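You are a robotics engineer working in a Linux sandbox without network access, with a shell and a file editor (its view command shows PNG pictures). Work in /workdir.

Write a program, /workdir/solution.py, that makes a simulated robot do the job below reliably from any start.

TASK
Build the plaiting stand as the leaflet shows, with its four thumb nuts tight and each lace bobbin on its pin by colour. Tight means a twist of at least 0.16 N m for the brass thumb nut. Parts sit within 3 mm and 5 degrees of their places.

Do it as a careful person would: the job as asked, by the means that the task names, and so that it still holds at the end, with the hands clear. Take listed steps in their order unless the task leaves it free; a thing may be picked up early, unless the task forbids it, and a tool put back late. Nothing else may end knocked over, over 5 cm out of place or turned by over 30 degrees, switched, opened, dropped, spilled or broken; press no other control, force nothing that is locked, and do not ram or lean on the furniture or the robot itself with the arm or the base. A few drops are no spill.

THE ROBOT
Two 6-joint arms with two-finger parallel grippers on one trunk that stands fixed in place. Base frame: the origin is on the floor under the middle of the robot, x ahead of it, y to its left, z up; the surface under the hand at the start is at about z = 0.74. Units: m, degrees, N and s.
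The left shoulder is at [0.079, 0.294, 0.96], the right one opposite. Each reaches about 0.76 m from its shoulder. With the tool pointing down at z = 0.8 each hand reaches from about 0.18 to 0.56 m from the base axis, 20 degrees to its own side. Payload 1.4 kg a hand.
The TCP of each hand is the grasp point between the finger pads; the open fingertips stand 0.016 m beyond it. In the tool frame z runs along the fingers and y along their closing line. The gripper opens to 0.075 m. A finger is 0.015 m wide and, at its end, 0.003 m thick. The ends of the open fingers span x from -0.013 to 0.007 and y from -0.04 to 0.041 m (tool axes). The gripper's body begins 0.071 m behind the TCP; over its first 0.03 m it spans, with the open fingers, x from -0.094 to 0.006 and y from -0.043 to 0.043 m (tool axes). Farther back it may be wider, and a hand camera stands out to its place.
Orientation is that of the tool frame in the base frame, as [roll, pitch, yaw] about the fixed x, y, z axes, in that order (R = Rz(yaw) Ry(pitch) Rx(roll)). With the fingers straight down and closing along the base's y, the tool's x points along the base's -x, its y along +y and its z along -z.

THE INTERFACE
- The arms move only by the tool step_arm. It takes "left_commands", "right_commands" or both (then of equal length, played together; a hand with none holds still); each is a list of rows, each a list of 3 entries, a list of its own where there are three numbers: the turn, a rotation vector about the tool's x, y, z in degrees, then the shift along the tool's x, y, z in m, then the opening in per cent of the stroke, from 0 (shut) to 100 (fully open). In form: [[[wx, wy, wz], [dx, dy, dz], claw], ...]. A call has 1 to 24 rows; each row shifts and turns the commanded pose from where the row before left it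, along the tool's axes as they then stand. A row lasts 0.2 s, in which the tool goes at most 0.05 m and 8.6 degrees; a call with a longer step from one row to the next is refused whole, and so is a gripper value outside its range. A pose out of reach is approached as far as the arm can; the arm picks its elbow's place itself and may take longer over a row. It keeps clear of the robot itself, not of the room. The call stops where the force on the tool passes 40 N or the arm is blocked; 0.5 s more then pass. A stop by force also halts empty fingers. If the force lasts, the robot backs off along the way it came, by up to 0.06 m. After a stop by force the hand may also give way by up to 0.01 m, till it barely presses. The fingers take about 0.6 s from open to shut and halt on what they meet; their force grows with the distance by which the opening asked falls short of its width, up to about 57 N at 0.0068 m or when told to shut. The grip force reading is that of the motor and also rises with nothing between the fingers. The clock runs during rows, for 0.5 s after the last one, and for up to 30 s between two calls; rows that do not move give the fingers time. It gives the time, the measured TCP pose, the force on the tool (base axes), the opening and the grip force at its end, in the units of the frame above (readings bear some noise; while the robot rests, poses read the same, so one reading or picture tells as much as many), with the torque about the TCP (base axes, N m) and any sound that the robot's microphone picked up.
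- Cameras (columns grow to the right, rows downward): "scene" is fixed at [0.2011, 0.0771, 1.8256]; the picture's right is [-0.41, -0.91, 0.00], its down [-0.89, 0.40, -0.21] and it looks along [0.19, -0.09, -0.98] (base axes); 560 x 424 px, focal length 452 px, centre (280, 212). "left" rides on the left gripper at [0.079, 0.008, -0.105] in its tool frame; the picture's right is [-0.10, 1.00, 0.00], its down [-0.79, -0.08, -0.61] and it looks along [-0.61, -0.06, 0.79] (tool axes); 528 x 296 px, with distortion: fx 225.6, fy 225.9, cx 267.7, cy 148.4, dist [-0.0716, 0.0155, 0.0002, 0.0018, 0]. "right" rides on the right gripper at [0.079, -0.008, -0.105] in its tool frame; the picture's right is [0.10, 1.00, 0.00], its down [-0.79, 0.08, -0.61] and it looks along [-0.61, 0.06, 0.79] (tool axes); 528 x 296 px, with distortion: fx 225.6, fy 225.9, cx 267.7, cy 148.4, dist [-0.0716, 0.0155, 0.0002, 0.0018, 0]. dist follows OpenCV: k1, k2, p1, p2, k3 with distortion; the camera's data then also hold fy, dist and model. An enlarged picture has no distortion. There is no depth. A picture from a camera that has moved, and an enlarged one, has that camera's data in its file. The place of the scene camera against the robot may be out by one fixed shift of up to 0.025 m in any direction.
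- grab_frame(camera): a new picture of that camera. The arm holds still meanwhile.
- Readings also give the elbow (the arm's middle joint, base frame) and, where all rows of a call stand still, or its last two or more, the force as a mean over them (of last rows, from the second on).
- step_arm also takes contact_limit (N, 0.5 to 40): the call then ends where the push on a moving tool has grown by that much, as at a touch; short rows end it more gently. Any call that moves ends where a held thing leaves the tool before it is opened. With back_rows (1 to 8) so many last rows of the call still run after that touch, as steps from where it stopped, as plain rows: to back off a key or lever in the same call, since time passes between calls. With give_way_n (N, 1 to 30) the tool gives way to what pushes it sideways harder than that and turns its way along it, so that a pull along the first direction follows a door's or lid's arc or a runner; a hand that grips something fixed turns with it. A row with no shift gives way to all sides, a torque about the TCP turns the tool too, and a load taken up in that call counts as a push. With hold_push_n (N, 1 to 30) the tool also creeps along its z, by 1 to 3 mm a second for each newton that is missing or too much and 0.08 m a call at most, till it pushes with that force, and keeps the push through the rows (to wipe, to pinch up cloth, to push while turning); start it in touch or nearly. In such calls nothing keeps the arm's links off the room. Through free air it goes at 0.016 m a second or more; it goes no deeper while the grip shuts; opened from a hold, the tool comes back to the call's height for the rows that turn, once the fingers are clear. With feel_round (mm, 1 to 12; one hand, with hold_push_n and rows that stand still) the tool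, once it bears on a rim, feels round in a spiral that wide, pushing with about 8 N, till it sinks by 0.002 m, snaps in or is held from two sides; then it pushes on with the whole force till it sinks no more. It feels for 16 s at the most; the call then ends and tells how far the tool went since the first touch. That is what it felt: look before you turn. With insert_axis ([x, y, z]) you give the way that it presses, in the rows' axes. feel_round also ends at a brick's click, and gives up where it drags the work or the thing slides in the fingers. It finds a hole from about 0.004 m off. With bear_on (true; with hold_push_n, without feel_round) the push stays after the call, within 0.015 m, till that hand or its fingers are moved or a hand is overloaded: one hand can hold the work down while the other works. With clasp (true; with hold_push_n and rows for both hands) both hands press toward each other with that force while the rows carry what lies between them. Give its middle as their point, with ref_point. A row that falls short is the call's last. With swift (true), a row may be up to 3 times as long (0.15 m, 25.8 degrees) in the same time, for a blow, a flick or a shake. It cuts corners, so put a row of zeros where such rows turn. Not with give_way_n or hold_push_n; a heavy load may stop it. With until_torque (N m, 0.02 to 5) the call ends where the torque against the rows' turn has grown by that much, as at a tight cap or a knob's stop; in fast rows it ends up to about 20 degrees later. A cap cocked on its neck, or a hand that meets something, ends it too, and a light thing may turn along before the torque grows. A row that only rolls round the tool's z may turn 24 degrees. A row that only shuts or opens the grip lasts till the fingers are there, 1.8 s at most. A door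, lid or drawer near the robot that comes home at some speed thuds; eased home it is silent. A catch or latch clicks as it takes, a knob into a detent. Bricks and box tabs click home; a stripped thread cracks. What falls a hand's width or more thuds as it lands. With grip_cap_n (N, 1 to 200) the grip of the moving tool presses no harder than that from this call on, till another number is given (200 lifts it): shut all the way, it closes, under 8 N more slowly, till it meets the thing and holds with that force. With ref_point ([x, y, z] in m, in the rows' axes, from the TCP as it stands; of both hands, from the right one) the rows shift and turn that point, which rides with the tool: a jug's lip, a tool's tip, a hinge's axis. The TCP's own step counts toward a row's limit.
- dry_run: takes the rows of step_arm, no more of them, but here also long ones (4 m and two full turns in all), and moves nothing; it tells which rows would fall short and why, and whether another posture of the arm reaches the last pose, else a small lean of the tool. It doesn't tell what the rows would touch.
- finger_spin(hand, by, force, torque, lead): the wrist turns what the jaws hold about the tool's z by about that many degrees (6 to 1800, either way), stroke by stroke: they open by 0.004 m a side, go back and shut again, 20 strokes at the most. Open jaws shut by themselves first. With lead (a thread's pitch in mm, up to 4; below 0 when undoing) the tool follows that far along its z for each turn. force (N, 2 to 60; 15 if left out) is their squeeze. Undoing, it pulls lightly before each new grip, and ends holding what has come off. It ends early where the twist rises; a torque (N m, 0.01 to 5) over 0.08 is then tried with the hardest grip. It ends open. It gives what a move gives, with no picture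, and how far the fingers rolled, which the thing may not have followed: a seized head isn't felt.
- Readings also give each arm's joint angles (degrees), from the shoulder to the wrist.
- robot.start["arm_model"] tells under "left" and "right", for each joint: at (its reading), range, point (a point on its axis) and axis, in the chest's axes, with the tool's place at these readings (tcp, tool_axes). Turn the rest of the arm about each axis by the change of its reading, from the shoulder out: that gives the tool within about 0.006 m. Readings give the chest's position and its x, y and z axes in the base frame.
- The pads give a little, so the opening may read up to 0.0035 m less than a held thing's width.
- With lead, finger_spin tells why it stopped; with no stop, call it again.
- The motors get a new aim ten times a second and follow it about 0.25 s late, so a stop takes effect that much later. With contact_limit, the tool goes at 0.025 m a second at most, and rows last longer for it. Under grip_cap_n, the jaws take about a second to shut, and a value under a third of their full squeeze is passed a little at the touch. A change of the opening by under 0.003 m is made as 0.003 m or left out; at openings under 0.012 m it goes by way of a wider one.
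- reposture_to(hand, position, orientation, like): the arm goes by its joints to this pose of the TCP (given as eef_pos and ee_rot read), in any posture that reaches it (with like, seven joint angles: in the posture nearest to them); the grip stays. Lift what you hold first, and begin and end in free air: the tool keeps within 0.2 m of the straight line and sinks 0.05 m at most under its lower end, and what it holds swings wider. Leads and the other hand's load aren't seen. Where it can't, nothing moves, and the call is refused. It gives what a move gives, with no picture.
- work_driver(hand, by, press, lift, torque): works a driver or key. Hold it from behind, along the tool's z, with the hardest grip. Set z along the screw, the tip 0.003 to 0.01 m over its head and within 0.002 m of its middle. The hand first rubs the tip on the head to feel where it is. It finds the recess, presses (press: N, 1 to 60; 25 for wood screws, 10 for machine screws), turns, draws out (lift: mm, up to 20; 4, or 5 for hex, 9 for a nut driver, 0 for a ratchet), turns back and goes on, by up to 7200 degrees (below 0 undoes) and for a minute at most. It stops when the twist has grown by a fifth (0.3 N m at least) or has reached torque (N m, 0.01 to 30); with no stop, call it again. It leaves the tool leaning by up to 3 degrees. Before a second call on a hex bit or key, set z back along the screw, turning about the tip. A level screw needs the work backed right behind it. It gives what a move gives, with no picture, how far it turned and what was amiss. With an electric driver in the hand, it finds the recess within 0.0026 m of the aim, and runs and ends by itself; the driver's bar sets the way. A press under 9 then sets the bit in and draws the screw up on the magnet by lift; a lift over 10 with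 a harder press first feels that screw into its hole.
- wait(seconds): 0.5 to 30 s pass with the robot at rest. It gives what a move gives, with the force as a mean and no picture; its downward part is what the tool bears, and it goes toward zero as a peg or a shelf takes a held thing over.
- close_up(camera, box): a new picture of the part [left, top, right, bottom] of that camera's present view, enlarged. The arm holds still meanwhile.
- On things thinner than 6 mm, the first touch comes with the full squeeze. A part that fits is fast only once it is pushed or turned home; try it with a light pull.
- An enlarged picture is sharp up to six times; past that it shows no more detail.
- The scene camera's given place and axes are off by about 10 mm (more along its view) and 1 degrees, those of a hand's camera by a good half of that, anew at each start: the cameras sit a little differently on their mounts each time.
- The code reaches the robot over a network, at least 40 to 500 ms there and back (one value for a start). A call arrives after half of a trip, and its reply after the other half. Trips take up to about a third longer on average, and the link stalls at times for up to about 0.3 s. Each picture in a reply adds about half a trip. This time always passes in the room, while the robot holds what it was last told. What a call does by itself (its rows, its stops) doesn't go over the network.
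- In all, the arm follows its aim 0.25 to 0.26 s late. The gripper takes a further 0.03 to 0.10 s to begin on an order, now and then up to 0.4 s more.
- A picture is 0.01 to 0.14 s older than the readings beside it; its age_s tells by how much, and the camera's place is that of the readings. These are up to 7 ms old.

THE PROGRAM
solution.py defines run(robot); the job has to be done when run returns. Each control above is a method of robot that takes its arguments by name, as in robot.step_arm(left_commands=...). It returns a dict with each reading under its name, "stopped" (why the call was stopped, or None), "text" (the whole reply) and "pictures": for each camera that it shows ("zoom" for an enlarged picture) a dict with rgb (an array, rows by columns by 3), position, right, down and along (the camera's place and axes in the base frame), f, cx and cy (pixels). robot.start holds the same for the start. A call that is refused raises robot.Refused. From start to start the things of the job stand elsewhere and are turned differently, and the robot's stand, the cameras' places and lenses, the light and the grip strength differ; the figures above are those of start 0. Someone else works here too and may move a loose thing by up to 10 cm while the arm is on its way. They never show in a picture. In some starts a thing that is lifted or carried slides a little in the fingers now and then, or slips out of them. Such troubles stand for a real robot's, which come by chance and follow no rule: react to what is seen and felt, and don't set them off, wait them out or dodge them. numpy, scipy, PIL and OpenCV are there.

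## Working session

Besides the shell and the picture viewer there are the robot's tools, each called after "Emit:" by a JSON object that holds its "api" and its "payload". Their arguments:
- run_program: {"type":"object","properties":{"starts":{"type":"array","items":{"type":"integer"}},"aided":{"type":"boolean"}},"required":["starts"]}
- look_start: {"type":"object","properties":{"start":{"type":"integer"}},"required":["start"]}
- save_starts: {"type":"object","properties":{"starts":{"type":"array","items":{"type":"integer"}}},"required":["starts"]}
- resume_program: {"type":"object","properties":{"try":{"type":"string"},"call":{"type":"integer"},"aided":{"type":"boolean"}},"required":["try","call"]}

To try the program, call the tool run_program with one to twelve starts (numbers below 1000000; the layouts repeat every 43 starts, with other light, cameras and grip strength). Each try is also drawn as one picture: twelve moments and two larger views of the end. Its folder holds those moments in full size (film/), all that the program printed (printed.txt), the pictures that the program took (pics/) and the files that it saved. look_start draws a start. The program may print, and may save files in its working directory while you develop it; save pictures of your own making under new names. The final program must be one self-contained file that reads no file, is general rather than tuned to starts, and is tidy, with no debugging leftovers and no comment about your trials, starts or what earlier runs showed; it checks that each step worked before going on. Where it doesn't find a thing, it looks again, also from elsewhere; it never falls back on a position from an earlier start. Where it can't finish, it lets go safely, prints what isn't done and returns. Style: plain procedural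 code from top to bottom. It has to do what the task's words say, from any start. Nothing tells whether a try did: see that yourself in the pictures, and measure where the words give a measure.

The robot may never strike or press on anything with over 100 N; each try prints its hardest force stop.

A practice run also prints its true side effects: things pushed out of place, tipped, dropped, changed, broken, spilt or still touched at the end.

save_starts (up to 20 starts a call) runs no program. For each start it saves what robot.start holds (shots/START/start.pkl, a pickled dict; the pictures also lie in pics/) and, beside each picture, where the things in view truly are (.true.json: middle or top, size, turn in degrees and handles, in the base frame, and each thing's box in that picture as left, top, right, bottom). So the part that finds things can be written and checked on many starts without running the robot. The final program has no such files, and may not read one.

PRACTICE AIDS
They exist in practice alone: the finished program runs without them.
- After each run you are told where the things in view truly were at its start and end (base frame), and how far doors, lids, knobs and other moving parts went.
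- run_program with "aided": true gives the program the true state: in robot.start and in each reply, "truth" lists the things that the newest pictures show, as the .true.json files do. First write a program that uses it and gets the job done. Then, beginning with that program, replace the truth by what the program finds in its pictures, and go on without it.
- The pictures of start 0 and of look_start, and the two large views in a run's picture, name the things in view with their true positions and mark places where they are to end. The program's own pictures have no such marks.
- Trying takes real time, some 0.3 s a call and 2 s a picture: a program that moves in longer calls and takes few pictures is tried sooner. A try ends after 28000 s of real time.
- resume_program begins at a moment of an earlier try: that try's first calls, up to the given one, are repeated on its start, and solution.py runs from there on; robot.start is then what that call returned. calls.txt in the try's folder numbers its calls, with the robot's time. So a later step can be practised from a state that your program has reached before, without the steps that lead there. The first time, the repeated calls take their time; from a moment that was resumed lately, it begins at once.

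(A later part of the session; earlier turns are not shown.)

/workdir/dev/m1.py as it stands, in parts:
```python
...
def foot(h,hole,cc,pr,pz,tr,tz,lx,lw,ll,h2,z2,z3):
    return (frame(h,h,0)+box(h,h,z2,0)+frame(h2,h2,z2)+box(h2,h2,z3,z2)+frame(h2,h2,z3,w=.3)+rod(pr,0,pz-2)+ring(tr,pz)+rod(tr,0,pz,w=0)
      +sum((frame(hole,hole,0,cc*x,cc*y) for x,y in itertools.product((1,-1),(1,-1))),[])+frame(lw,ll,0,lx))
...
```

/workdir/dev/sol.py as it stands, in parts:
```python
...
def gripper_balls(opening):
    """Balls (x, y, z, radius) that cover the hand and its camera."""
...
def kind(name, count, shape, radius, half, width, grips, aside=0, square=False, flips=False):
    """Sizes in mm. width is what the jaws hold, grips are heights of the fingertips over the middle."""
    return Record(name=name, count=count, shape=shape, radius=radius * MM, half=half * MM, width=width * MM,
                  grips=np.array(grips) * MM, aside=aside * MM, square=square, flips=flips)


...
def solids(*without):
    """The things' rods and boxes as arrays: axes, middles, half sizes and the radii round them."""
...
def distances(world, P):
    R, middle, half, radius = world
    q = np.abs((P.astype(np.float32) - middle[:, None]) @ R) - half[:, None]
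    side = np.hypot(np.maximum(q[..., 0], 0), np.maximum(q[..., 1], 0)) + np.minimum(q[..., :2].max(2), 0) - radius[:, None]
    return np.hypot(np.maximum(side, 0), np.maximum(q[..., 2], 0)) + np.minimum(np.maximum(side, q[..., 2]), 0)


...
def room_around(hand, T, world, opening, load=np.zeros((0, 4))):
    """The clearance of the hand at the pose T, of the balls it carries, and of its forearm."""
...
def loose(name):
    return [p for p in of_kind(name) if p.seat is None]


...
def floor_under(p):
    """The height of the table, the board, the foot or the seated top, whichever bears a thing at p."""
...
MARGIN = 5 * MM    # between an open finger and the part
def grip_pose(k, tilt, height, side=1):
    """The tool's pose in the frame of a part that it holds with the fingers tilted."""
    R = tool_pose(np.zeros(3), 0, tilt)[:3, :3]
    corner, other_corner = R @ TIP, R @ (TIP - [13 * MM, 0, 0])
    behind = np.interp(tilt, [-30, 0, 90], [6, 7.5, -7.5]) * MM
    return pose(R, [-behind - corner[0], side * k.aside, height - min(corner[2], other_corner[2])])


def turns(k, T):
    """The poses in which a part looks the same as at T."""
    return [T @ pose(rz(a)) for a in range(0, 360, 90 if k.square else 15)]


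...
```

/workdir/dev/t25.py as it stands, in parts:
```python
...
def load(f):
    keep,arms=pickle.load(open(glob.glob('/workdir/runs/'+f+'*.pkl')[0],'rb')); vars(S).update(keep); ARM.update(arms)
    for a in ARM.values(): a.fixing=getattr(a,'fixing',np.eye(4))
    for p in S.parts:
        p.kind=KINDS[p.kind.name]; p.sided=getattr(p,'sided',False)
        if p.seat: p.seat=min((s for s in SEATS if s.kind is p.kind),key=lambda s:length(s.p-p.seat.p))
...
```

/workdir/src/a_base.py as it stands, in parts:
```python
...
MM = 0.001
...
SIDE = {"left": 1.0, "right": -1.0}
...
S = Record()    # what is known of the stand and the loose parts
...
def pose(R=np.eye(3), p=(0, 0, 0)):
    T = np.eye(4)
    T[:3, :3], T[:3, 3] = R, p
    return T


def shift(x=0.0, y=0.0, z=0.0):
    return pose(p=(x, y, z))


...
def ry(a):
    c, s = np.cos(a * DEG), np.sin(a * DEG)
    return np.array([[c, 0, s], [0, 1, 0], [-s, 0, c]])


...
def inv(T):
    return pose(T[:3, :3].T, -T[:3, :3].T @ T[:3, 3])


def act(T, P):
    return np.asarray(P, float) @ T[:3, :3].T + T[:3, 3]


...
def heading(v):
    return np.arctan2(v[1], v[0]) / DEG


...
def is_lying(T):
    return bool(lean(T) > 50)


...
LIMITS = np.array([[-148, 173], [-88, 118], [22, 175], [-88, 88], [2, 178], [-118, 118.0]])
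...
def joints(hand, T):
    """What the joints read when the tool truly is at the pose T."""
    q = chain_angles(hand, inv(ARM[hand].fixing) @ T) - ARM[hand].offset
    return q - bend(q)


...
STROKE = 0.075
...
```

```bash
cd /workdir/src; cat h_place.py
```

```text
# ---------------------------------------------------------------- measuring the stand and the held part

def seat_for(name, x, y, z, lead, rest=0, colour=None):
    """A part's place in the foot's frame. Over that place it engages at the height lead and slides down to rest."""
    return Record(kind=KINDS[name], p=np.array([x, y, z]) * MM, lead=lead * MM, rest=rest * MM, colour=colour)


STUDS = sum((pin(2.95, 2.05, 114, 124, x, y) for x, y in CORNERS), [])
SEATS = ([seat_for("weight", 0, 0, z + 6, 30.2 - z) for z in (0, 12)]
         + [seat_for("leg", x, y, 55, 14) for x, y in CORNERS]
         + [seat_for("top", 0, 0, 107, 24)]
         + [seat_for("nut", x, y, 120, 10, rest=6) for x, y in CORNERS]
         + [seat_for("guide", 0, 0, 111.5, 13)]
         + [seat_for("bobbin", x, y, 131, 18, colour=c) for (x, y), c in zip(PINS, PIN_COLOURS)])


def seated():
    return [p for p in S.parts if p.seat]


def place_of(seat):
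    return S.foot @ shift(*seat.p)


def in_hand(hand):
    return tool(hand) @ ARM[hand].hold


def stand_shape():
    """The storey of the stand that is being built, in the foot's frame."""
    upper = [p for p in seated() if p.seat.p[2] > 0.1]
    return sum((shifted(p.kind.shape, p.seat.p) for p in upper or seated()), STUDS if upper else FOOT)


def loose_things():
    held = [(arm.part.kind.shape, in_hand(hand)) for hand, arm in ARM.items() if arm.part]
    return held + [(p.kind.shape, p.T) for p in S.parts if not p.seat and all(p is not arm.part for arm in ARM.values())]


def move_stand(T):
    S.foot = T
    for p in seated():
        p.T = place_of(p.seat)


def fit_stand(pic, doubt):
    """Measures anew where the stand is; doubt is how far it may be off, in mm. Returns whether it was seen."""
    shape, cover = stand_shape(), loose_things()
    known = S.foot if doubt < 2 else pose(rz(heading(S.foot[:3, 0])), [*S.foot[:2, 3], FOOT_Z])
    T, share = locate(shape, known, [pic], doubt * np.array([1, 1, 0.5, 0.1, 0.1, 0.4]), 3 * doubt * MM, cover)
    log("   stand", doubt, round(share, 2), round(share_shown(shape, T, pic, cover), 2), (gap(T, S.foot) / np.repeat([MM, DEG], 3)).round(2))  #DBG
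    show("stand", [pic], [(shape, T)], cover)  #DBG
    if share > 0.48:
        move_stand(T)
    return share > 0.48


def seek_stand(pic):
    """Looks for the stand in a wide picture, as far round as it may have been moved."""
    shape, cover, shifts, found = stand_shape(), loose_things(), grid(0.125, 0.005), []
    for yaw in range(-44, 45, 4):
        T = pose(rz(heading(S.foot[:3, 0]) + yaw), [*S.foot[:2, 3], FOOT_Z])
        scores = scan(shape, T, pic, shifts, 3.0, spacing=9)
        found.append((scores.max(), shift(*shifts[scores.argmax()]) @ T))
    fits = [fit(shape, T, [pic], [10, 10, 2, 0.4, 0.4, 4], (10, 7, 5, 3, 2, 2), cover) for _, T in sorted(found, key=lambda f: -f[0])[:6]]
    T, share = max(fits, key=lambda f: f[1])
    log("   seek stand", round(share, 2), (gap(T, S.foot) / np.repeat([MM, DEG], 3)).round(1))  #DBG
    show("seek", [pic], [(shape, T)], cover)  #DBG
    seen = share > 0.55 and share_shown(shape, T, pic, cover) > 0.3
    if seen:
        move_stand(T)
    return seen


def view_stand(hand, at, doubt):
    """Measures the stand in a picture round the point at, and returns that picture."""
    pic = snap(hand, at, 0.27)
    if fit_stand(pic, doubt) or fit_stand(pic, 4.0):
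        return pic
    seek_stand(snap(hand, at, 0.6))
    raise Trouble("the stand is not where it was")


def view_hold(hand):
    """Measures anew how the part sits between the fingers."""
    arm, T = ARM[hand], tool(hand)
    k, held = arm.part.kind, in_hand(hand)
    shape, focus = (k.shape + tenon(-55), act(held, -0.045 * UP)) if k.name == "leg" else (k.shape, held[:3, 3])
    pic = snap(hand, focus, 0.085 + 2.2 * k.radius)
    seen, share = locate(shape, held, [pic], [1.2, 0.5, 1.2, 0.5, 0.8, 0.5], 0.007, things(), T[:3, :3])
    log("   hold", round(share, 2), round(share_shown(shape, seen, pic, things()), 2), (gap(inv(T) @ seen, arm.hold) / np.repeat([MM, DEG], 3)).round(2))  #DBG
    show("hold", [pic], [(shape, seen)], things())  #DBG
    if share > 0.5:
        arm.hold = inv(T) @ seen


def mouth_of(k, T):
    return act(T, -k.half * UP)


def miss_of(hand, seat):
    """From the seat to the held part, at the part's lower end."""
    return mouth_of(seat.kind, in_hand(hand)) - mouth_of(seat.kind, place_of(seat))


def is_in_place(part, pic, height=0.0):
    """Whether the picture shows the part on its seat, or that much above it."""
    k, T, cover = part.kind, shift(z=height) @ place_of(part.seat), things(part)
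    seen, share = locate(k.shape, T, [pic], [0.7, 0.7, 3, 1, 1, 2], 3 * MM, cover)
    miss = gap(seen, T)
    log("   in place?", k.name, round(share, 2), round(share_shown(k.shape, T, pic, cover), 2), (miss / np.repeat([MM, DEG], 3)).round(1))  #DBG
    show("placed", [pic], [(k.shape, seen)], cover)  #DBG
    return share > 0.5 and length(miss[:2]) < 2.5 * MM and abs(miss[2]) < 2.5 * MM


# ---------------------------------------------------------------- setting a part on the stand

RUN_UP = np.array([0.6, 1.0, 1.2, 1.2, 1.2, 1.0])   # degrees from which each joint comes in
OFFSETS = grid(6 * MM, 0.3 * MM)                    # where the seat may be, from where it is seen


def over(hand, seat, turned, d):
    """The tool pose that puts the held part at the offset d from its seat."""
    return shift(*d) @ place_of(seat) @ turned @ inv(ARM[hand].hold)


def land(hand, goal, beyond=()):
    """Comes down to the pose goal and beyond, each joint from its own side, so that friction acts alike every time."""
    way = np.where(joints(hand, goal) > joints(hand, shift(z=0.01) @ goal), 1, -1)
    way[[0, 4, 5]] = 1
    steps = [(13, 1), (13, 1), (10.5, 0.7), (8, 0.4), (6, 0.15), (4, 0), (2, 0), (0, 0)] + [(-z, 0) for z in beyond]
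    path = [forward(hand, joints(hand, shift(z=z * MM) @ goal) - k * way * RUN_UP) for z, k in steps]
    if drive(hand, [shift(z=7 * MM) @ tool(hand)] + path, free=False):
        raise Trouble(f"the {hand} hand is blocked")


def likely_offset(hand, seat, blocked):
    """Where the seat most likely is, given the misses at which the part came down on its rim.

    One camera tells least about the distance along its line of sight; the height of the rim tells more."""
    ray = mouth_of(seat.kind, in_hand(hand)) - camera(hand)[:3, 3]
    ahead = ray[:2] / length(ray[:2])
    along, across = OFFSETS[:, :2] @ ahead, OFFSETS[:, :2] @ [ahead[1], -ahead[0]]
    slope = length(ray[:2]) / max(-ray[2], 0.02)
    height = np.median([miss[2] for miss in blocked]) - seat.lead + 0.4 * MM
    chance = 1 / (1 + (along / (2.5 * MM)) ** 2 + (across / MM) ** 2) ** 2
    chance /= 1 + ((along + slope * height) / (slope * MM + 0.7 * MM)) ** 2
    for miss in blocked:
        chance *= 1 - 0.7 * np.exp(-(np.linalg.norm(OFFSETS - miss * [1, 1, 0], axis=1) / (1.1 * MM)) ** 4)
    side = int(len(OFFSETS) ** 0.5)
    return OFFSETS[cv2.GaussianBlur(chance.reshape(side, side), (0, 0), 2.5).argmax()]


def sink(hand, seat, drift):
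    """Lowers the engaged part for as long as it follows. Returns whether it got to its seat."""
    while True:
        height = miss_of(hand, seat)[2]
        goal = nudge(shift(z=-min(height + 3 * MM, 0.011)) @ tool(hand), -drift)
        drive(hand, line(tool(hand), goal, 0.003), free=False)
        left = miss_of(hand, seat)[2]
        log("   sink", (miss_of(hand, seat) / MM).round(1), S.reply[hand + "_force"])  #DBG
        if left < 1.5 * MM or left > height - 1.5 * MM:
            return left < 3.5 * MM


def on_thread(hand, seat):
    """Whether the held nut is seen where its stud's thread begins."""
    miss, ray = miss_of(hand, seat) - seat.rest * UP, in_hand(hand)[:3, 3] - camera(hand)[:3, 3]
    along = miss @ ray / length(ray)
    log("      thread", round(along / MM, 1), round(length(miss - along * ray / length(ray)) / MM, 1))  #DBG
    return abs(along) < 3.3 * MM and length(miss - along * ray / length(ray)) < 1.3 * MM


def look_past_top(hand, seat, turned):
    """The held top hides the stand, so the stand is measured with the arm swung aside."""
    goal = over(hand, seat, turned, (seat.lead + 0.02) * UP)
    q, centre = joints(hand, goal), place_of(seat)[:2, 3]
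    q[0] += 0.09 / length(centre - ARM[hand].base[:2]) / DEG * SIDE[hand] * np.sign(bearing(hand, goal[:3, 3]) - bearing(hand, centre))
    travel(hand, shift(z=5 * MM) @ forward(hand, q))
    land(hand, forward(hand, q))
    view_stand(hand, place_of(seat)[:3, 3] - 0.02 * UP, 3.0)


def engage(hand, seat, turned):
    """Brings the held part onto its pin or into its hole, going round again where it comes down beside it."""
    hides, mouth = seat.kind.name == "top", mouth_of(seat.kind, place_of(seat))
    if hides:
        look_past_top(hand, seat, turned)
    travel(hand, over(hand, seat, turned, (seat.lead + 0.02) * UP))
    goal = over(hand, seat, turned, (seat.lead + 0.01) * UP)
    land(hand, goal)
    drift, offset, blocked = gap(tool(hand), goal), np.zeros(3), []
    if not hides:
        view_stand(hand, mouth, 3.0)
    view_hold(hand)
    checkpoint("hover_" + seat.kind.name)  #DBG
    for attempt in range(12):
        goal = over(hand, seat, turned, seat.lead * UP + offset)
        land(hand, nudge(goal, -drift), (2, 4.5, 7, 9))
        log("   attempt", attempt, (miss_of(hand, seat) / MM - seat.lead / MM * UP).round(1), "offset", (offset / MM).round(1), "drift", (drift / np.repeat([MM, DEG], 3)).round(1), S.reply[hand + "_force"], S.reply["time_s"])  #DBG
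        rim = max((miss[2] for miss in blocked), default=seat.lead)
        if not seat.rest and miss_of(hand, seat)[2] < rim - 0.8 * MM and sink(hand, seat, drift):
            return True
        drift[:2] += 0.4 * gap(tool(hand), goal)[:2]
        if not hides:
            view_stand(hand, mouth, 1.0)
        view_hold(hand)
        log("      seen", (miss_of(hand, seat) / MM - seat.lead / MM * UP).round(1))  #DBG
        if seat.rest and on_thread(hand, seat):
            return True
        blocked.append(miss_of(hand, seat))
        offset = likely_offset(hand, seat, blocked)
    return False


def let_go(hand):
    """Takes the load off the arm, opens the fingers and lifts them."""
    arm = ARM[hand]
    drive(hand, [tool(hand)], free=False)
    stand_still(hand, 1, arm.plan.opening)
    arm.part = None
    glide(hand, shift(z=0.04) @ tool(hand), 0.008)


def lose(part, near):
    forget(part)
    S.dropped = np.array([*near[:2], BOARD_Z])


def confirm(part, hand=None, height=0.0):
    """Checks that the part is on its seat: from where the hand is, and if in doubt from elsewhere."""
    p = part.T[:3, 3]
    if hand and is_in_place(part, view_stand(hand, p, 2.0), height):
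        return
    for aside in (0, 45, -45):
        hand = go_and_see(p + part.kind.half * UP, 0.17, aside=aside, slant=15, without=(part,))
        if is_in_place(part, view_stand(hand, p, 3.0), height):
            return
    lose(part, p)
    raise Trouble(f"the {part.kind.name} is not on its seat")


def set_down(plan, seat):
    """Sets the held part on its seat, with another turn of the hand where it does not go in."""
    part, hand, arm = plan.part, plan.hand, ARM[plan.hand]
    for _ in range(3):
        goal = easiest(hand, part, turns(part.kind, place_of(seat)), plan.grip, solids(), plan.opening, seat.lead + 0.02)[1]
        if goal is None:
            break
        try:
            if engage(hand, seat, inv(place_of(seat)) @ goal):
                let_go(hand)
                part.seat, part.T = seat, place_of(seat)
                return confirm(part, hand, seat.rest)
            S.failed.append(goal @ plan.grip)
        except Trouble as trouble:
            if not (arm.part and holds(hand)):
                raise
            print("Trying again:", trouble)
        glide(hand, shift(z=0.02) @ tool(hand))
    raise Trouble(f"the {part.kind.name} does not go onto its seat")


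# ---------------------------------------------------------------- putting a part down for a new grip

def put_down(hand, T):
    """Puts the held part down at the pose T, feeling round it where the part rests too high."""
    part, goal = ARM[hand].part, T @ inv(ARM[hand].hold)
    travel(hand, shift(z=0.03) @ goal)
    for d in sorted(grid(4 * MM, 2 * MM), key=length):
        land(hand, shift(*d) @ shift(z=0.01) @ goal, (3, 6, 9, 11, 13))
        if tool(hand)[2, 3] < goal[2, 3] + 6 * MM:
            break
    part.T = in_hand(hand)
    if not is_lying(T):
        part.T = pose(rz(heading(T[:3, 0])), part.T[:3, 3] + (part.kind.half - rest_height(part.kind, T)) * UP)
    let_go(hand)


def free_spots(part):
    """Places on the board with room all round, the handiest first."""
    k, world, spots = part.kind, solids(part), []
    board = act(S.rack, grid(0.4, 0.02) + [-0.13, 0.226, 0])
    inner = np.abs(act(inv(S.rack), board) - [-0.13, 0.226, 0]) < [0.138, 0.333, 1]
    high = [v[world[1][:, 2] + world[2][:, 2] > BOARD_Z + MM] for v in world]
    for p in sorted(board[inner.all(1)], key=lambda p: length(p[:2] - [0.33, 0])):
        if p[0] > 0.25 and distances(high, p[None] + 2 * MM * UP).min() > max(k.radius, k.half) + 0.025:
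            spots += [p] * all(length(p - q) > 0.05 for q in spots)
    return spots


def plan_relay(part, seat):
    """A move that leaves the part better placed for its seat: upright if that can be done, else lying as it does."""
    k, spots = part.kind, free_spots(part)
    if k.radius > k.half / 2:
        goals = turns(k, place_of(seat))
        handy = (p for p in spots[:12] if plan_move(part, shift(*p + k.half * UP), goals, seat.lead + 0.02))
        handy = list(itertools.islice(handy, 4))
        slopes = np.array([0, 1, -1, 2, -2]) * 0.325 * heading([k.half, k.radius])
    else:
        handy, slopes = [], []
    for places, slope in [(handy, s) for s in slopes] + [(spots[:4], 90)] * is_lying(part.T):
        attitude = [rz(yaw) @ ry(slope) for yaw in range(0, 360, 15)]
        plan = plan_move(part, part.T, [pose(R, p + rest_height(k, R) * UP) for p in places for R in attitude], 0.04)
        if plan:
            return plan
    return None
```

```bash
cd /workdir/src; cat i_nuts.py j_job.py dbg.py build.py; ls exp; cat exp/no_tighten.py
```

```text
# ---------------------------------------------------------------- tightening the thumb nuts

NUT_OPENING = 0.035
SNUG, TIGHT = 0.15, 0.28    # N m as read, which includes the wrist's friction


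def round_nut(nut, grip, yaw):
    return pose(rz(yaw), nut.T[:3, 3]) @ grip


def plan_strokes(nut):
    """The hand, grip and yaws of the widest clockwise stroke round a nut."""
    world, best = solids(nut), None
    for tilt, hand in itertools.product(range(15, 56, 5), sorted(SIDE, key=lambda h: length(nut.T[:3, 3] - ARM[h].base))):
        grip = shift(-3 * MM) @ grip_pose(nut.kind, tilt, -1.5 * MM)

        def possible(yaw):
            T = round_nut(nut, grip, yaw)
            return (min(room(hand, T), room(hand, shift(z=0.02) @ T)) > 7 and joints(hand, T)[2] > 42
                    and room_around(hand, T, world, NUT_OPENING) > 3 * MM)

        if best and best.worth >= 120 - tilt:
            break
        for usable, yaws in itertools.groupby(bearing(hand, nut.T[:3, 3]) + np.arange(80, -81, -5), possible):
            yaws = list(yaws)
            worth = min(yaws[0] - yaws[-1], 120) - tilt
            if usable and len(yaws) > 4 and (best is None or worth > best.worth):
                spare = max(0, (yaws[0] - yaws[-1] - 120) / 2)
                best = Record(worth=worth, hand=hand, grip=grip, first=yaws[0] - spare, last=yaws[-1] + spare)
                best.tilt = tilt  #DBG
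    if best is None:
        raise Trouble("a thumb nut is out of reach for turning")
    log("strokes", best.hand, best.tilt, round(best.first), round(best.last))  #DBG
    return best


def arc(nut, plan, first, last, down=0.0):
    poses = [shift(z=-down) @ round_nut(nut, plan.grip, yaw) for yaw in np.linspace(first, last, 25)]
    return eased(plan.hand, poses, 0.047)


def twist(hand):
    """The torque by which the nut resists a clockwise turn."""
    return S.reply[hand + "_moment"][2]


def stroke(nut, plan, down):
    """Grips the nut and turns it, in small steps once it resists. Returns the yaw reached and whether it is tight."""
    hand, arm = plan.hand, ARM[plan.hand]
    stopped = drive(hand, arc(nut, plan, plan.first, plan.last, down), 0.0, free=False, until_torque=SNUG)
    yaw = plan.first - (plan.first - heading(-tool(hand)[:3, 0]) + 30) % 360 + 30
    log("   stroke", round(yaw), (np.r_[gap(tool(hand), round_nut(nut, plan.grip, yaw))[:3] @ rz(yaw)] / MM).round(1), S.reply[hand + "_force"], twist(hand), arm.gap, S.reply["time_s"])  #DBG
    twists = []
    while stopped and yaw > plan.last + 3 and arm.gap > 0.015 and (len(twists) < 5 or max(twists[-2:]) > 0.1):
        yaw -= 3
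        drive(hand, [round_nut(nut, plan.grip, yaw)], free=False)
        twists.append(twist(hand))
        log("      step", round(yaw), twists[-1], arm.gap)  #DBG
        if len(twists) > 1 and min(twists[-2:]) > TIGHT - 0.04 and twists[-1] > TIGHT:
            return yaw, True
    if not 0.015 < arm.gap < 0.024:
        raise Trouble("the nut is not between the fingers")
    return yaw, False


def tighten(nut):
    """Runs the nut down its stud and tightens it, stroke by stroke."""
    plan = plan_strokes(nut)
    hand, start = plan.hand, lambda: round_nut(nut, plan.grip, plan.first)
    take_turn(hand)
    travel(hand, shift(z=0.03) @ start(), NUT_OPENING)
    view_stand(hand, nut.T[:3, 3], 3.0)
    glide(hand, start(), 0.005)
    for n in range(int(5000 / (plan.first - plan.last))):
        if n % 4 == 1:
            view_stand(hand, nut.T[:3, 3], 3.0)
        settle(hand, start(), 2.5 * MM, 2 * MM, 2)
        yaw, tight = stroke(nut, plan, 2 * MM if n < 4 else 0.0)
        if tight:
            drive(hand, [round_nut(nut, plan.grip, yaw + 6)], free=False)
            stand_still(hand, 1, NUT_OPENING)
            glide(hand, shift(z=0.04) @ tool(hand), 0.008)
            confirm(nut, hand)
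            nut.tight = True
            return
        drive(hand, arc(nut, plan, yaw, plan.first), NUT_OPENING)
    raise Trouble("a thumb nut turns without getting tight")


# ---------------------------------------------------------------- the job

def colour_of(bobbin):
    bobbins = of_kind("bobbin")
    _, pins = linear_sum_assignment([[hue_gap(b.tint, c) for c in PIN_COLOURS] for b in bobbins])
    return next(PIN_COLOURS[n] for b, n in zip(bobbins, pins) if b is bobbin)


def parts_for(seat):
    return [p for p in loose(seat.kind.name) if seat.colour is None or colour_of(p) == seat.colour]


def part_on(seat):
    return next((p for p in seated() if p.seat is seat), None)


def is_done(seat):
    part = part_on(seat)
    return part is not None and (not seat.rest or part.tight)


def choose(seat):
    """The best plan for bringing a part to the seat, and whether it leads there directly."""
    if missing(seat.kind) and (S.dropped is not None or not parts_for(seat)):
        search([seat.kind], S.dropped)
        S.dropped = None
    if not parts_for(seat):
        raise Trouble(f"a {seat.kind.name} is not to be found")
    fair = [p for p in parts_for(seat) if lean(p.T) < 35 or seat.kind.name == "leg"]
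    plans = [plan_move(p, p.T, turns(p.kind, place_of(seat)), seat.lead + 0.02) for p in fair]
    if any(plans):
        return min(filter(None, plans), key=lambda plan: plan.cost), True
    for part in parts_for(seat):
        plan = plan_relay(part, seat)
        if plan:
            return plan, False
    raise Trouble(f"no way is open to take a {seat.kind.name}")


def fetch(seat):
    """One move of a part: onto the seat, or to a place from where it can be taken there."""
    plan, direct = choose(seat)
    if inspect(plan) and any(p is plan.part for p in parts_for(seat)):
        take(plan)
        if direct:
            set_down(plan, seat)
        else:
            put_down(plan.hand, plan.goal)


def free_hands():
    """Leaves both hands empty: a held part goes back to where it came from, a lost one is noted."""
    for hand, arm in ARM.items():
        if arm.part and holds(hand):
            try:
                put_down(hand, arm.plan.start)
            except Trouble as trouble:
                print("Putting back:", trouble)
        if arm.part and not holds(hand):
            lose(arm.part, in_hand(hand)[:3, 3])
            arm.part = None
        if not arm.part and arm.opening < 5 * MM:
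            arm.aim = arm.read.copy()
            stand_still(hand, 1, arm.gap + 2 * MARGIN)


def work_on(seat):
    """Fills the seat, beginning anew where a step does not work."""
    for _ in range(8):
        try:
            if part_on(seat) is None:
                fetch(seat)
            if part_on(seat) and seat.rest:
                checkpoint("placed_nut")  #DBG
                tighten(part_on(seat))
            if is_done(seat):
                checkpoint("set_" + seat.kind.name)  #DBG
                return
        except (Trouble, S.robot.Refused) as trouble:
            print("Trying again:", trouble)
            log("TROUBLE", trouble)  #DBG
            checkpoint("trouble")  #DBG
            free_hands()
    raise Trouble(f"a {seat.kind.name} could not be fitted")


def open_seats():
    """The seats still to be filled, in the leaflet's order; among those of one step the far ones come first."""
    steps = [s.kind.name for s in SEATS]
    far = lambda s: min(length(place_of(s)[:2, 3] - arm.base[:2]) for arm in ARM.values())
    return sorted((s for s in SEATS if not is_done(s)), key=lambda s: (steps.index(s.kind.name), s.p[2], -far(s)))


def check_stand():
    """Looks once more at the parts on the top; those that are not on their seats count as lost."""
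    centre = np.r_[S.foot[:2, 3], TOP_Z]
    hand = go_and_see(centre + 0.035 * UP, 0.24, slant=10)
    view_stand(hand, centre, 3.0)
    parts = [p for p in seated() if p.kind.name in ("guide", "bobbin")]
    for part in [p for p in parts if not is_in_place(p, snap(hand, p.T[:3, 3], close_width(p.kind)))]:
        confirm(part)


def build():
    """Fills all seats and checks the result, taking up again what has come off meanwhile."""
    for _ in range(3):
        while open_seats():
            work_on(open_seats()[0])
        try:
            return check_stand()
        except Trouble as trouble:
            print("Trying again:", trouble)
    raise Trouble("the finished stand does not pass its check")


def withdraw():
    """Lets go of what the hands hold and parks them."""
    for step in (free_hands, lambda: take_turn("left"), lambda: take_turn("right")):
        try:
            step()
        except (Trouble, S.robot.Refused) as trouble:
            print("While withdrawing:", trouble)


def run(robot):
    robot = Counted(robot)  #DBG
    if restore(robot.robot): return resume()  #DBG
    begin(robot)
    try:
        calibrate()
        survey()
        checkpoint("survey")  #DBG
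        build()
        print("The stand is built.")
    except (Trouble, robot.Refused) as trouble:
        print("Stopped:", trouble)
        print("Not done:", ", ".join(" ".join(filter(None, (s.colour, s.kind.name))) for s in SEATS if not is_done(s)))
    withdraw()
import os, pickle, time  #DBG
np.set_printoptions(precision=4, suppress=True, linewidth=200)  #DBG
SHOWN = [0]  #DBG
def log(*a):  #DBG
    with open("log.txt", "a") as f: print(*a, file=f)  #DBG
def overlay(pic, items, others=(), scale=1):  #DBG
    im = cv2.resize(np.clip(pic.img, 0, 255).astype(np.uint8), None, fx=scale, fy=scale, interpolation=cv2.INTER_CUBIC)  #DBG
    for k, (m, T) in enumerate(items):  #DBG
        rest = [it for j, it in enumerate(items) if j != k]  #DBG
        for u, v in visible(m, T, pic, 5, rest + list(others) + pic.hands)[1]:  #DBG
            cv2.circle(im, (int(((u + .5) * scale - .5) * 16), int(((v + .5) * scale - .5) * 16)), 8, [(0, 255, 255), (255, 0, 255), (0, 255, 0)][k % 3], -1, cv2.LINE_AA, 4)  #DBG
    return im  #DBG
def show(tag, pics, items, others=()):  #DBG
    os.makedirs("dbg", exist_ok=True); SHOWN[0] += 1  #DBG
    cv2.imwrite(f"dbg/{SHOWN[0]:03d}_{tag}.jpg", np.hstack([overlay(p, items, others) for p in pics])[..., ::-1], [cv2.IMWRITE_JPEG_QUALITY, 90])  #DBG
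    pickle.dump(dict(pics=[{**vars(p), "img": p.img.astype(np.uint8), "fields": {}} for p in pics], items=items, others=list(others)), open(f"dbg/{SHOWN[0]:03d}_{tag}.pkl", "wb"))  #DBG
    log(f"   [{SHOWN[0]:03d}_{tag} t={S.reply['time_s']}]")  #DBG
class Counted:  #DBG
    def __init__(self, robot, n=0): self.robot, self.n, self.start, self.Refused = robot, n, robot.start, robot.Refused  #DBG
    def __getattr__(self, name):  #DBG
        def call(**k):  #DBG
            self.n += 1; return getattr(self.robot, name)(**k)  #DBG
        return call  #DBG
def checkpoint(name):  #DBG
    os.makedirs("ck", exist_ok=True); note(S.robot.wait(seconds=0.5))  #DBG
    keep = {k: v for k, v in vars(S).items() if k not in ("robot", "pics")}  #DBG
    pickle.dump((keep, ARM), open(f"ck/{S.robot.n}_{name}.pkl", "wb")); log(f"== checkpoint {name}: call {S.robot.n} t={S.reply['time_s']} wall={time.strftime('%H:%M:%S')} cpu={time.process_time():.0f}")  #DBG
def restore(robot):  #DBG
    if "arm_model" in robot.start and robot.start["time_s"] == 0: return False  #DBG
    import glob  #DBG
    for f in sorted(glob.glob("/workdir/runs/*/ck/*.pkl"), key=os.path.getmtime, reverse=True):  #DBG
        keep, arms = pickle.load(open(f, "rb"))  #DBG
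        if abs(keep["reply"]["time_s"] - robot.start["time_s"]) < 0.35 and np.allclose([keep["reply"][h + "_eef_pos"] for h in SIDE], [robot.start[h + "_eef_pos"] for h in SIDE], atol=4e-3):  #DBG
            vars(S).update(keep); ARM.update(arms); S.robot = Counted(robot, int(os.path.basename(f).split("_")[0])); S.dropped = None if S.dropped is False else S.dropped; S.failed = getattr(S, "failed", []); S.keep_off = [(WALL + BOARD + PEGS, S.rack)]  #DBG
            for p in S.parts:  #DBG
                p.kind = KINDS[p.kind.name]; p.tight = getattr(p, "tight", False)  #DBG
                if p.seat: p.seat = next(s for s in SEATS if s.kind is p.kind and np.allclose(s.p, p.seat.p))  #DBG
            note(robot.start); log("restored", f, [np.subtract(keep["reply"][h + "_eef_pos"], robot.start[h + "_eef_pos"]) / MM for h in SIDE]); return True  #DBG
    raise RuntimeError("no checkpoint for this moment")  #DBG
def resume():  #DBG
    for hand, arm in ARM.items():  #DBG
        if arm.part and holds(hand):  #DBG
            try: set_down(arm.plan, open_seats()[0])  #DBG
            except Trouble as t: log("TROUBLE", t)  #DBG
    free_hands()  #DBG
    try: build(); print("The stand is built.")  #DBG
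    except Trouble as t: print("Stopped:", t)  #DBG
    withdraw()  #DBG
import sys,glob,os
os.chdir('/workdir/src')
files=sorted(glob.glob('[a-z]_*.py'))
final='final' in sys.argv
src=''.join(open(f).read() for f in files)
extra=[a for a in sys.argv[1:] if a.endswith('.py')]
if final: src=''.join(l for l in src.splitlines(True) if '#DBG' not in l)
else: src+='\n\n'+open('dbg.py').read()+''.join('\n\n'+open(e).read() for e in extra)
compile(src,'solution.py','exec')
open('/workdir/solution.py','w').write(src)
if not final: open('/workdir/dev/sol.py','w').write(src)
print(len(src.splitlines()),'lines')
c1.py
c2.py
c3.py
c4.py
c5.py
d1.py
d2.py
d3.py
d4.py
d5.py
d6.py
d7.py
d8.py
d9.py
no_tighten.py
only_survey.py
photo.py
prep.py
survey.py
def tighten(nut):
    nut.seat.p[2] += nut.seat.rest; nut.T = place_of(nut.seat); nut.tight = True
```

```bash
cd /workdir/dev; cat t24.py; echo ------; cat t25.py; echo ------; cat t11.py; echo -----; cat brief.py; cat /tmp/ed.py; ls /workdir/runs | tail -30; df -h /workdir | tail -1
```

```text
from shapefit import *
import glob,os
np.set_printoptions(precision=2,suppress=True,linewidth=220)
def held_leg(w):
    return leg(-55)+[(f,ww*w,*a) for f,ww,*a in tenon(-55)+frame(9,9,-55)]
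for k,ns in ((13,(79,86,91,96,98)),(19,(69,148,153,194,201)),(11,(71,78,83,88)),(7,(71,76,83,88)),(4,(97,176,195)),(6,(73,131,136))):
  for n in ns:
    f=f'/workdir/runs/036_start{k}/dbg/{n:03d}_hold.pkl'
    if not os.path.exists(f): print('no',f); continue
    d=pickle.load(open(f,'rb')); pic=loadpics(f)[-1]; sh,T=d['items'][0]; tl=pic.hands[list(SIDE).index(pic.hand)][1]
    a=tl[:3,1]*[1,1,0]; a/=length(a); axes=np.column_stack([np.cross(a,UP),a,UP])
    out=[]
    for z in (0,4,8,12,16):
        A,s=fit(held_leg(2),shift(z=-z*MM)@T,[pic],[1.2,.5,1.5,.5,.8,.5],(7,5,4,3,2,2),d['others'],axes)
        g=gap(A,T); out.append(f'{s:.2f}({g[:3]@axes[:,0]/MM:4.1f},{g[2]/MM:5.1f},{g[3:]@a/DEG:4.1f})')
    print(k,n,' '.join(out))
------
from shapefit import *
import glob,time,sol
sol.log=print
np.set_printoptions(precision=3,suppress=True,linewidth=220)
def load(f):
    keep,arms=pickle.load(open(glob.glob('/workdir/runs/'+f+'*.pkl')[0],'rb')); vars(S).update(keep); ARM.update(arms)
    for a in ARM.values(): a.fixing=getattr(a,'fixing',np.eye(4))
    for p in S.parts:
        p.kind=KINDS[p.kind.name]; p.sided=getattr(p,'sided',False)
        if p.seat: p.seat=min((s for s in SEATS if s.kind is p.kind),key=lambda s:length(s.p-p.seat.p))
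if __name__=='__main__':
    load('036_start13/ck/620_'); seat=[s for s in SEATS if s.kind.name=='guide'][0]
    plan,_=choose(seat); h=plan.hand; goal=shift(z=.04)@plan.start@plan.grip; world=solids()
    print(plan.start[:3,3],tool(h)[:3,3],goal[:3,3],joints(h,goal),room_around(h,goal,world,STROKE))
    for z in np.arange(0,.3,.03):
        B=within_reach(h,shift(z=z)@goal); print(round(z,2),None if B is None else (B[:3,3],round(room_around(h,B,world,STROKE),4)))
    load('036_start4/ck/572_'); p=loose('nut')[0]; print(p.T)
    for h in SIDE: print(h,length(p.T[:2,3]-ARM[h].base[:2]),bearing(h,p.T[:3,3]))
------
import sys,pickle,time; sys.path.insert(0,'/workdir/dev')
import sol; from sol import *
sol.log=lambda *a: None
def load(f):
    keep,arms=pickle.load(open(f,'rb')); vars(S).update(keep); ARM.update(arms); S.dropped=None; S.failed=getattr(S,'failed',[]); S.keep_off=[(WALL+BOARD+PEGS,S.rack)]
    for p in S.parts:
        p.kind=KINDS[p.kind.name]; p.tight=getattr(p,'tight',False)
        if p.seat: p.seat=next(s for s in SEATS if s.kind is p.kind and np.allclose(s.p,p.seat.p))
sol.search=lambda *a,**k: None
if __name__=='__main__':
  for f in sys.argv[1:]:
    load(f); n=0; print(f)
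    while open_seats():
        st=open_seats()[0]; t=time.time(); n+=1
        if n>32: break
        try: plan,direct=choose(st)
        except Trouble as e: print('FAIL',e,round(time.time()-t)); p=(parts_for(st) or [Record(kind=st.kind)])[0]; S.parts+=[p]*(not hasattr(p,'T')); p.seat=st; p.T=place_of(st); p.tight=True; continue
        print(st.kind.name[:3],'' if direct else 'RELAY lean %d->%d'%(lean(plan.start),lean(plan.goal)),plan.hand[0],plan.tilt,'c%.0f'%plan.cost,'%.0fs'%(time.time()-t),end=' | ')
        if direct:
            plan.part.seat=st; plan.part.T=place_of(st); plan.part.tight=True
            if st.rest: b=plan_strokes(plan.part); print('strokes',b.hand[0],b.tilt,round(b.first-b.last),end=' | ')
        else: plan.part.T=pose(p=[*plan.goal[:2,3],BOARD_Z+st.kind.half]) if lean(plan.goal)<50 else plan.goal
-----
import sys,re
run=sys.argv[1]; a=sys.argv[2] if len(sys.argv)>2 else 'checkpoint survey'; b=sys.argv[3] if len(sys.argv)>3 else 'NEVER'
on=False; out=[]; num=lambda s:[float(x) for x in re.findall(r'-?\d+\.?\d*',s)]
f=lambda v:','.join('%.0f'%x if abs(x)>=10 else '%.1f'%x for x in v)
last_plan=''
for l in open(f'/workdir/runs/{run}/log.txt'):
    l=l.rstrip()
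    if not on: on=bool(re.search(a,l)); continue
    if re.search(b,l): break
    t=l.strip(); v=num(t)
    if t.startswith('attempt'): out.append(f'a({f(v[1:4])})')
    elif t.startswith('plan'): last_plan=' '.join(t.split()[2:5:2])
    elif t.startswith('inspect'): out.append(f'{t.split()[1]}[{last_plan}] i{v[0]}({f(v[1:4])})')
    elif t.startswith('at grip'): out.append(f'g{v[2]}')
    elif t.startswith('closed'): out.append(f'c{v[0]*1000:.1f}')
    elif t.startswith('sink'): out.append(f's{v[2]}')
    elif t.startswith('hold') and (v[0]<.55 or max(map(abs,v[2:8]))>1.2): out.append(f'HOLD{v[0]}({f(v[2:8])})')
    elif t.startswith('stand') and (v[1]<.5 or max(map(abs,v[3:9]))>4): out.append(f'STAND{v[1]}/{v[2]}({f(v[3:9])})')
    elif t.startswith('in place'): out.append(f'P{v[0]}({f(v[2:5])})')
    elif t.startswith('stroke '): out.append('.')
    elif t.startswith('step'): out.append(f'{v[1]}')
    elif t.startswith('strokes'): out.append(t)
    elif t.startswith('== check'):
        if 'hover' in t: out.append('|H%d'%v[0])
        else: out.append('=%s@%d/%ds\n'%(t.split()[2][:-1],v[0],v[1]))
    elif t.startswith(('TROUBLE','stop','gone','seek')): out.append(t[:60].upper())
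print(' '.join(out))
def sub(f,a,b,n=1):
    s=open('/workdir/src/'+f).read(); assert s.count(a)>=1,(f,a,'not found'); assert n==0 or s.count(a)==n,(f,a,s.count(a)); open('/workdir/src/'+f,'w').write(s.replace(a,b))
018_start7
019_start17
020_start17
021_start17
022_start17
023_start17
024_start17
025_start17
026_start17
027_start17
028_start17
029_start17
030_start17
031_start17
032_start17
033_start17
034_start17
035_start11
035_start19
035_start2
035_start4
035_start6
036_start0
036_start11
036_start13
036_start19
036_start2
036_start4
036_start6
036_start7
/dev/vda        252G  4.9G   77G   6% /
```

```bash
cd /workdir/dev; cat > t26.py <<'E'
from t25 import *
def why(part,tilts,lying=False):
    k=part.kind; world=solids(part); opening=min(k.width+2*MARGIN,STROKE)
    starts=turns(k,part.T)+turns(k,part.T@pose(ry(180)))*(k.flips and is_lying(part.T))
    for h in SIDE:
        for tilt in tilts:
            grip=grip_pose(k,tilt,k.grips[0]); out=[]
            for P in starts:
                T=P@grip
                if T[2,2]>-0.3: continue
                q=joints(h,T); q2=joints(h,shift(z=.045)@T); sl=np.min([q-LIMITS[:,0],LIMITS[:,1]-q,q2-LIMITS[:,0],LIMITS[:,1]-q2],0)
                if sl.min()<4: out.append('j%d'%(sl.argmin()+1)); continue
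                balls=gripper_balls(round(opening,3)).copy(); balls[:,:3]=act(T,balls[:,:3])
                d=distances(world,balls[:,:3])-balls[:,3]; i=np.unravel_index(d.argmin(),d.shape)
                out.append('%d:%.0f@%s'%(heading(-T[:3,0]),room_around(h,T,world,opening)/MM,(world[1][i[0]]*100).round().astype(int).tolist() if d.min()<0.003 else ''))
            print(h,tilt,' '.join(out))
load('036_start13/ck/620_'); p=loose('guide')[0]; print(p.T[:3,3],[(q.kind.name,(q.T[:3,3]/MM).round()) for q in S.parts if not q.seat], S.foot[:3,3])
why(p,(-20,-10,0,10,20,30))
load('036_start4/ck/572_'); p=loose('nut')[0]; print(p.T, [(q.kind.name,(q.T[:3,3]/MM).round()) for q in S.parts if not q.seat],floor_under(p.T[:3,3]),act(inv(S.rack),p.T[:3,3]))
why(p,(40,60,80,100))
E
python3 t26.py
```

```text
[0.223 0.13  0.765] [('bobbin', array([ 440., -234.,  771.])), ('bobbin', array([ 431., -292.,  771.])), ('bobbin', array([ 404., -176.,  771.])), ('bobbin', array([ 347., -370.,  757.])), ('bobbin', array([ 339., -183.,  771.])), ('bobbin', array([ 340., -243.,  771.])), ('bobbin', array([ 350., -135.,  771.])), ('bobbin', array([399., -89., 771.])), ('guide', array([223., 130., 765.]))] [0.402 0.02  0.785]
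left -20 0:14@ 15:14@ 30:14@ 45:14@ 60:13@ 75:2@[4, 0, 87] 90:-6@[4, 0, 87] j6 j6 j6 j6 j6 179:-56@[4, 0, 87] -165:-56@[4, 0, 87] -150:-51@[4, 0, 87] -135:-38@[4, 0, 87] -120:-24@[4, 0, 87] -105:-14@[4, 0, 87] -90:-6@[4, 0, 87] -74:2@[4, 0, 87] -59:13@ -44:3@[40, 2, 89] -29:-2@[40, 2, 89] -14:5@
left -10 0:-2@[4, 0, 87] 15:-2@[4, 0, 87] 30:-2@[4, 0, 87] 45:-1@[4, 0, 87] 60:6@ 75:-2@[4, 0, 87] j6 j6 j6 j6 j6 j6 j6 -165:-41@[4, 0, 87] -150:-34@[4, 0, 87] -135:-24@[4, 0, 87] -120:-24@[4, 0, 87] -105:-19@[4, 0, 87] -90:-6@[4, 0, 87] -74:-2@[4, 0, 87] -59:6@ -44:-1@[4, 0, 87] -29:-2@[4, 0, 87] -14:-2@[4, 0, 87]
left 0 0:-16@[4, 0, 87] 15:-16@[4, 0, 87] 30:-16@[4, 0, 87] 45:-16@[4, 0, 87] 60:-12@[4, 0, 87] 75:-6@[4, 0, 87] j6 j6 j6 j6 j6 j6 j6 -164:-22@[4, 0, 87] -149:-22@[4, 0, 87] -134:-22@[4, 0, 87] -119:-22@[4, 0, 87] -104:-14@[4, 0, 87] -89:-6@[4, 0, 87] -74:-6@[4, 0, 87] -59:-12@[4, 0, 87] -44:-16@[4, 0, 87] -29:-16@[4, 0, 87] -14:-16@[4, 0, 87]
left 10 0:-32@[4, 0, 87] 14:-32@[4, 0, 87] 29:-32@[4, 0, 87] 44:-32@[4, 0, 87] 59:-23@[4, 0, 87] j6 j6 j6 j6 j6 j6 j6 j6 j6 -149:-25@[4, 0, 87] -134:-25@[4, 0, 87] -119:-25@[4, 0, 87] -104:-24@[4, 0, 87] -89:-6@[4, 0, 87] -74:-8@[4, 0, 87] -60:-23@[4, 0, 87] -45:-32@[4, 0, 87] -30:-32@[4, 0, 87] -15:-32@[4, 0, 87]
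left 20 0:-37@[4, 0, 87] 14:-37@[4, 0, 87] 29:-37@[4, 0, 87] 44:-37@[4, 0, 87] 59:-31@[4, 0, 87] j6 j6 j6 j6 j6 j6 j6 j6 j6 -149:-25@[4, 0, 87] -134:-25@[4, 0, 87] -119:-25@[4, 0, 87] -104:-21@[4, 0, 87] -89:-6@[4, 0, 87] -74:-8@[4, 0, 87] -60:-31@[4, 0, 87] -45:-37@[4, 0, 87] -30:-37@[4, 0, 87] -15:-37@[4, 0, 87]
left 30 0:-34@[4, 0, 87] 14:-34@[4, 0, 87] 29:-34@[4, 0, 87] 44:-26@[4, 0, 87] j6 j6 j6 j6 j6 j6 j6 j6 j6 j6 j6 -134:-17@[4, 0, 87] -119:-18@[4, 0, 87] -104:-14@[4, 0, 87] -89:-6@[4, 0, 87] -74:-9@[4, 0, 87] -60:-16@[4, 0, 87] -45:-27@[4, 0, 87] -30:-34@[4, 0, 87] -15:-34@[4, 0, 87]
right -20 j4 j4 j4 j4 j4 j4 j4 j4 j4 j4 149:-51@[4, 0, 87] 164:-56@[4, 0, 87] 179:-56@[4, 0, 87] j6 j6 j6 j6 j6 j6 j6 j6 -44:3@[40, 2, 89] -29:-2@[40, 2, 89] -14:5@
right -10 0:-2@[4, 0, 87] j4 j4 j4 j4 j4 j4 j4 j4 134:-25@[4, 0, 87] 149:-34@[4, 0, 87] 164:-41@[4, 0, 87] 179:-43@[4, 0, 87] j6 j6 j6 j6 j6 j6 j6 j6 -44:-1@[4, 0, 87] -29:-2@[4, 0, 87] -14:-2@[4, 0, 87]
right 0 0:-16@[4, 0, 87] 15:-16@[4, 0, 87] 30:-16@[4, 0, 87] 45:-16@[4, 0, 87] 60:-12@[4, 0, 87] 75:-6@[4, 0, 87] 90:-6@[4, 0, 87] 105:-14@[4, 0, 87] 120:-22@[4, 0, 87] 135:-22@[4, 0, 87] 150:-22@[4, 0, 87] 165:-22@[4, 0, 87] -179:-22@[4, 0, 87] j6 j6 j6 j6 j6 j6 j6 j6 -44:-16@[4, 0, 87] -29:-16@[4, 0, 87] -14:-16@[4, 0, 87]
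right 10 0:-32@[4, 0, 87] 14:-32@[4, 0, 87] 29:-32@[4, 0, 87] 44:-32@[4, 0, 87] 59:-23@[4, 0, 87] 74:-8@[4, 0, 87] 89:-6@[4, 0, 87] 105:-24@[4, 0, 87] 120:-25@[4, 0, 87] 135:-25@[4, 0, 87] 150:-25@[4, 0, 87] 165:-25@[4, 0, 87] -179:-23@[4, 0, 87] j6 j6 j6 j6 j6 j6 j6 j6 -45:-32@[4, 0, 87] -30:-32@[4, 0, 87] -15:-32@[4, 0, 87]
right 20 0:-37@[4, 0, 87] 14:-37@[4, 0, 87] 29:-37@[4, 0, 87] 44:-37@[4, 0, 87] 59:-31@[4, 0, 87] 74:-8@[4, 0, 87] 89:-6@[4, 0, 87] 105:-21@[4, 0, 87] 120:-25@[4, 0, 87] 135:-25@[4, 0, 87] 150:-25@[4, 0, 87] 165:-24@[4, 0, 87] j6 j6 j6 j6 j6 j6 j6 j6 j6 j6 -30:-37@[4, 0, 87] -15:-37@[4, 0, 87]
right 30 0:-34@[4, 0, 87] 14:-34@[4, 0, 87] 29:-34@[4, 0, 87] 44:-26@[4, 0, 87] 59:-16@[4, 0, 87] 74:-9@[4, 0, 87] 89:-6@[4, 0, 87] 105:-14@[4, 0, 87] 120:-18@[4, 0, 87] 135:-17@[4, 0, 87] 150:-14@[4, 0, 87] 165:-7@[4, 0, 87] j6 j6 j6 j6 j6 j6 j6 j6 j6 j6 -30:-34@[4, 0, 87] -15:-34@[4, 0, 87]
[[ 0.006  0.035 -0.999  0.272]
 [-0.     0.999  0.035  0.233]
 [ 1.    -0.     0.006  0.751]
 [ 0.     0.     0.     1.   ]] [('bobbin', array([ 434., -180.,  771.])), ('bobbin', array([ 511., -218.,  771.])), ('bobbin', array([ 520., -167.,  771.])), ('bobbin', array([ 446., -295.,  771.])), ('bobbin', array([ 433., -254.,  771.])), ('bobbin', array([ 409., -136.,  771.])), ('bobbin', array([429., -82., 771.])), ('bobbin', array([485., -56., 771.])), ('guide', array([305., 106., 764.])), ('nut', array([272., 233., 751.]))] 0.754 [-0.304  0.391 -0.003]
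left 40 j6 j6 j6 j6 j4 j2 j2 j2 j2 j4 j4 j4 j4 j4 j4 j4 j4 j4
left 60 151:-52@[0, 0, 37] j6 j6 j6 j6 j6 j6 j6 j6 -2:-7@[44, 6, 75] 6:-9@[44, 6, 75] 14:-38@[48, 9, 89] j4 j4 -28:-23@[0, 0, 37] -24:-14@[0, 0, 37] -18:-7@[44, 6, 75] -10:-7@[44, 6, 75]
left 80 169:-14@[4, 0, 87] j6 j6 j6 j6 j6 j6 j6 j6 -2:-6@[44, 6, 75] 0:-7@[44, 6, 75] 3:-7@[44, 6, 75] 5:-15@[0, 0, 37] 6:-34@[0, 0, 37] -10:-9@[0, 0, 37] -9:-8@[0, 0, 37] -7:-7@[44, 6, 75] -4:-7@[44, 6, 75]
left 100 -173:-9@[0, 0, 37] j6 j6 j6 j6 j6 j6 j6 j6 -1:-18@[4, 0, 87] -4:-19@[4, 0, 87] -7:-19@[4, 0, 87] -9:-8@[0, 0, 37] -10:-9@[0, 0, 37] 6:-9@[0, 0, 37] 5:-8@[0, 0, 37] 3:-16@[4, 0, 87] 0:-17@[4, 0, 87]
right 40 132:-69@[0, 0, 37] 138:-58@[0, 0, 37] 147:-58@[0, 0, 37] 160:-42@[0, 0, 37] j3 j3 j4 j4 j4 j4 j4 j3 j3 j3 j4 j4 j4 j4
right 60 151:-51@[0, 0, 37] 155:-47@[4, 0, 87] 161:-51@[4, 0, 87] 169:-57@[4, 0, 87] j3 j3 j4 j4 j4 j3 j3 j3 20:-26@[0, 0, 37] 24:-23@[0, 0, 37] j4 j4 j4 j4
right 80 169:-42@[4, 0, 87] 170:-19@[4, 0, 87] 172:-9@[4, 0, 87] 175:-7@[4, 0, 87] j3 j3 j4 j4 j4 j3 j3 3:-7@[44, 6, 75] 5:-8@[0, 0, 37] 6:-9@[0, 0, 37] j4 j4 j4 j4
right 100 -173:-9@[0, 0, 37] -174:-8@[0, 0, 37] -176:-5@[0, 0, 37] -179:-1@[0, 0, 37] j3 j4 j4 j4 j4 j3 -4:-19@[4, 0, 87] -7:-19@[4, 0, 87] -9:-8@[0, 0, 37] -10:-9@[0, 0, 37] j4 j4 j4 j3
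```

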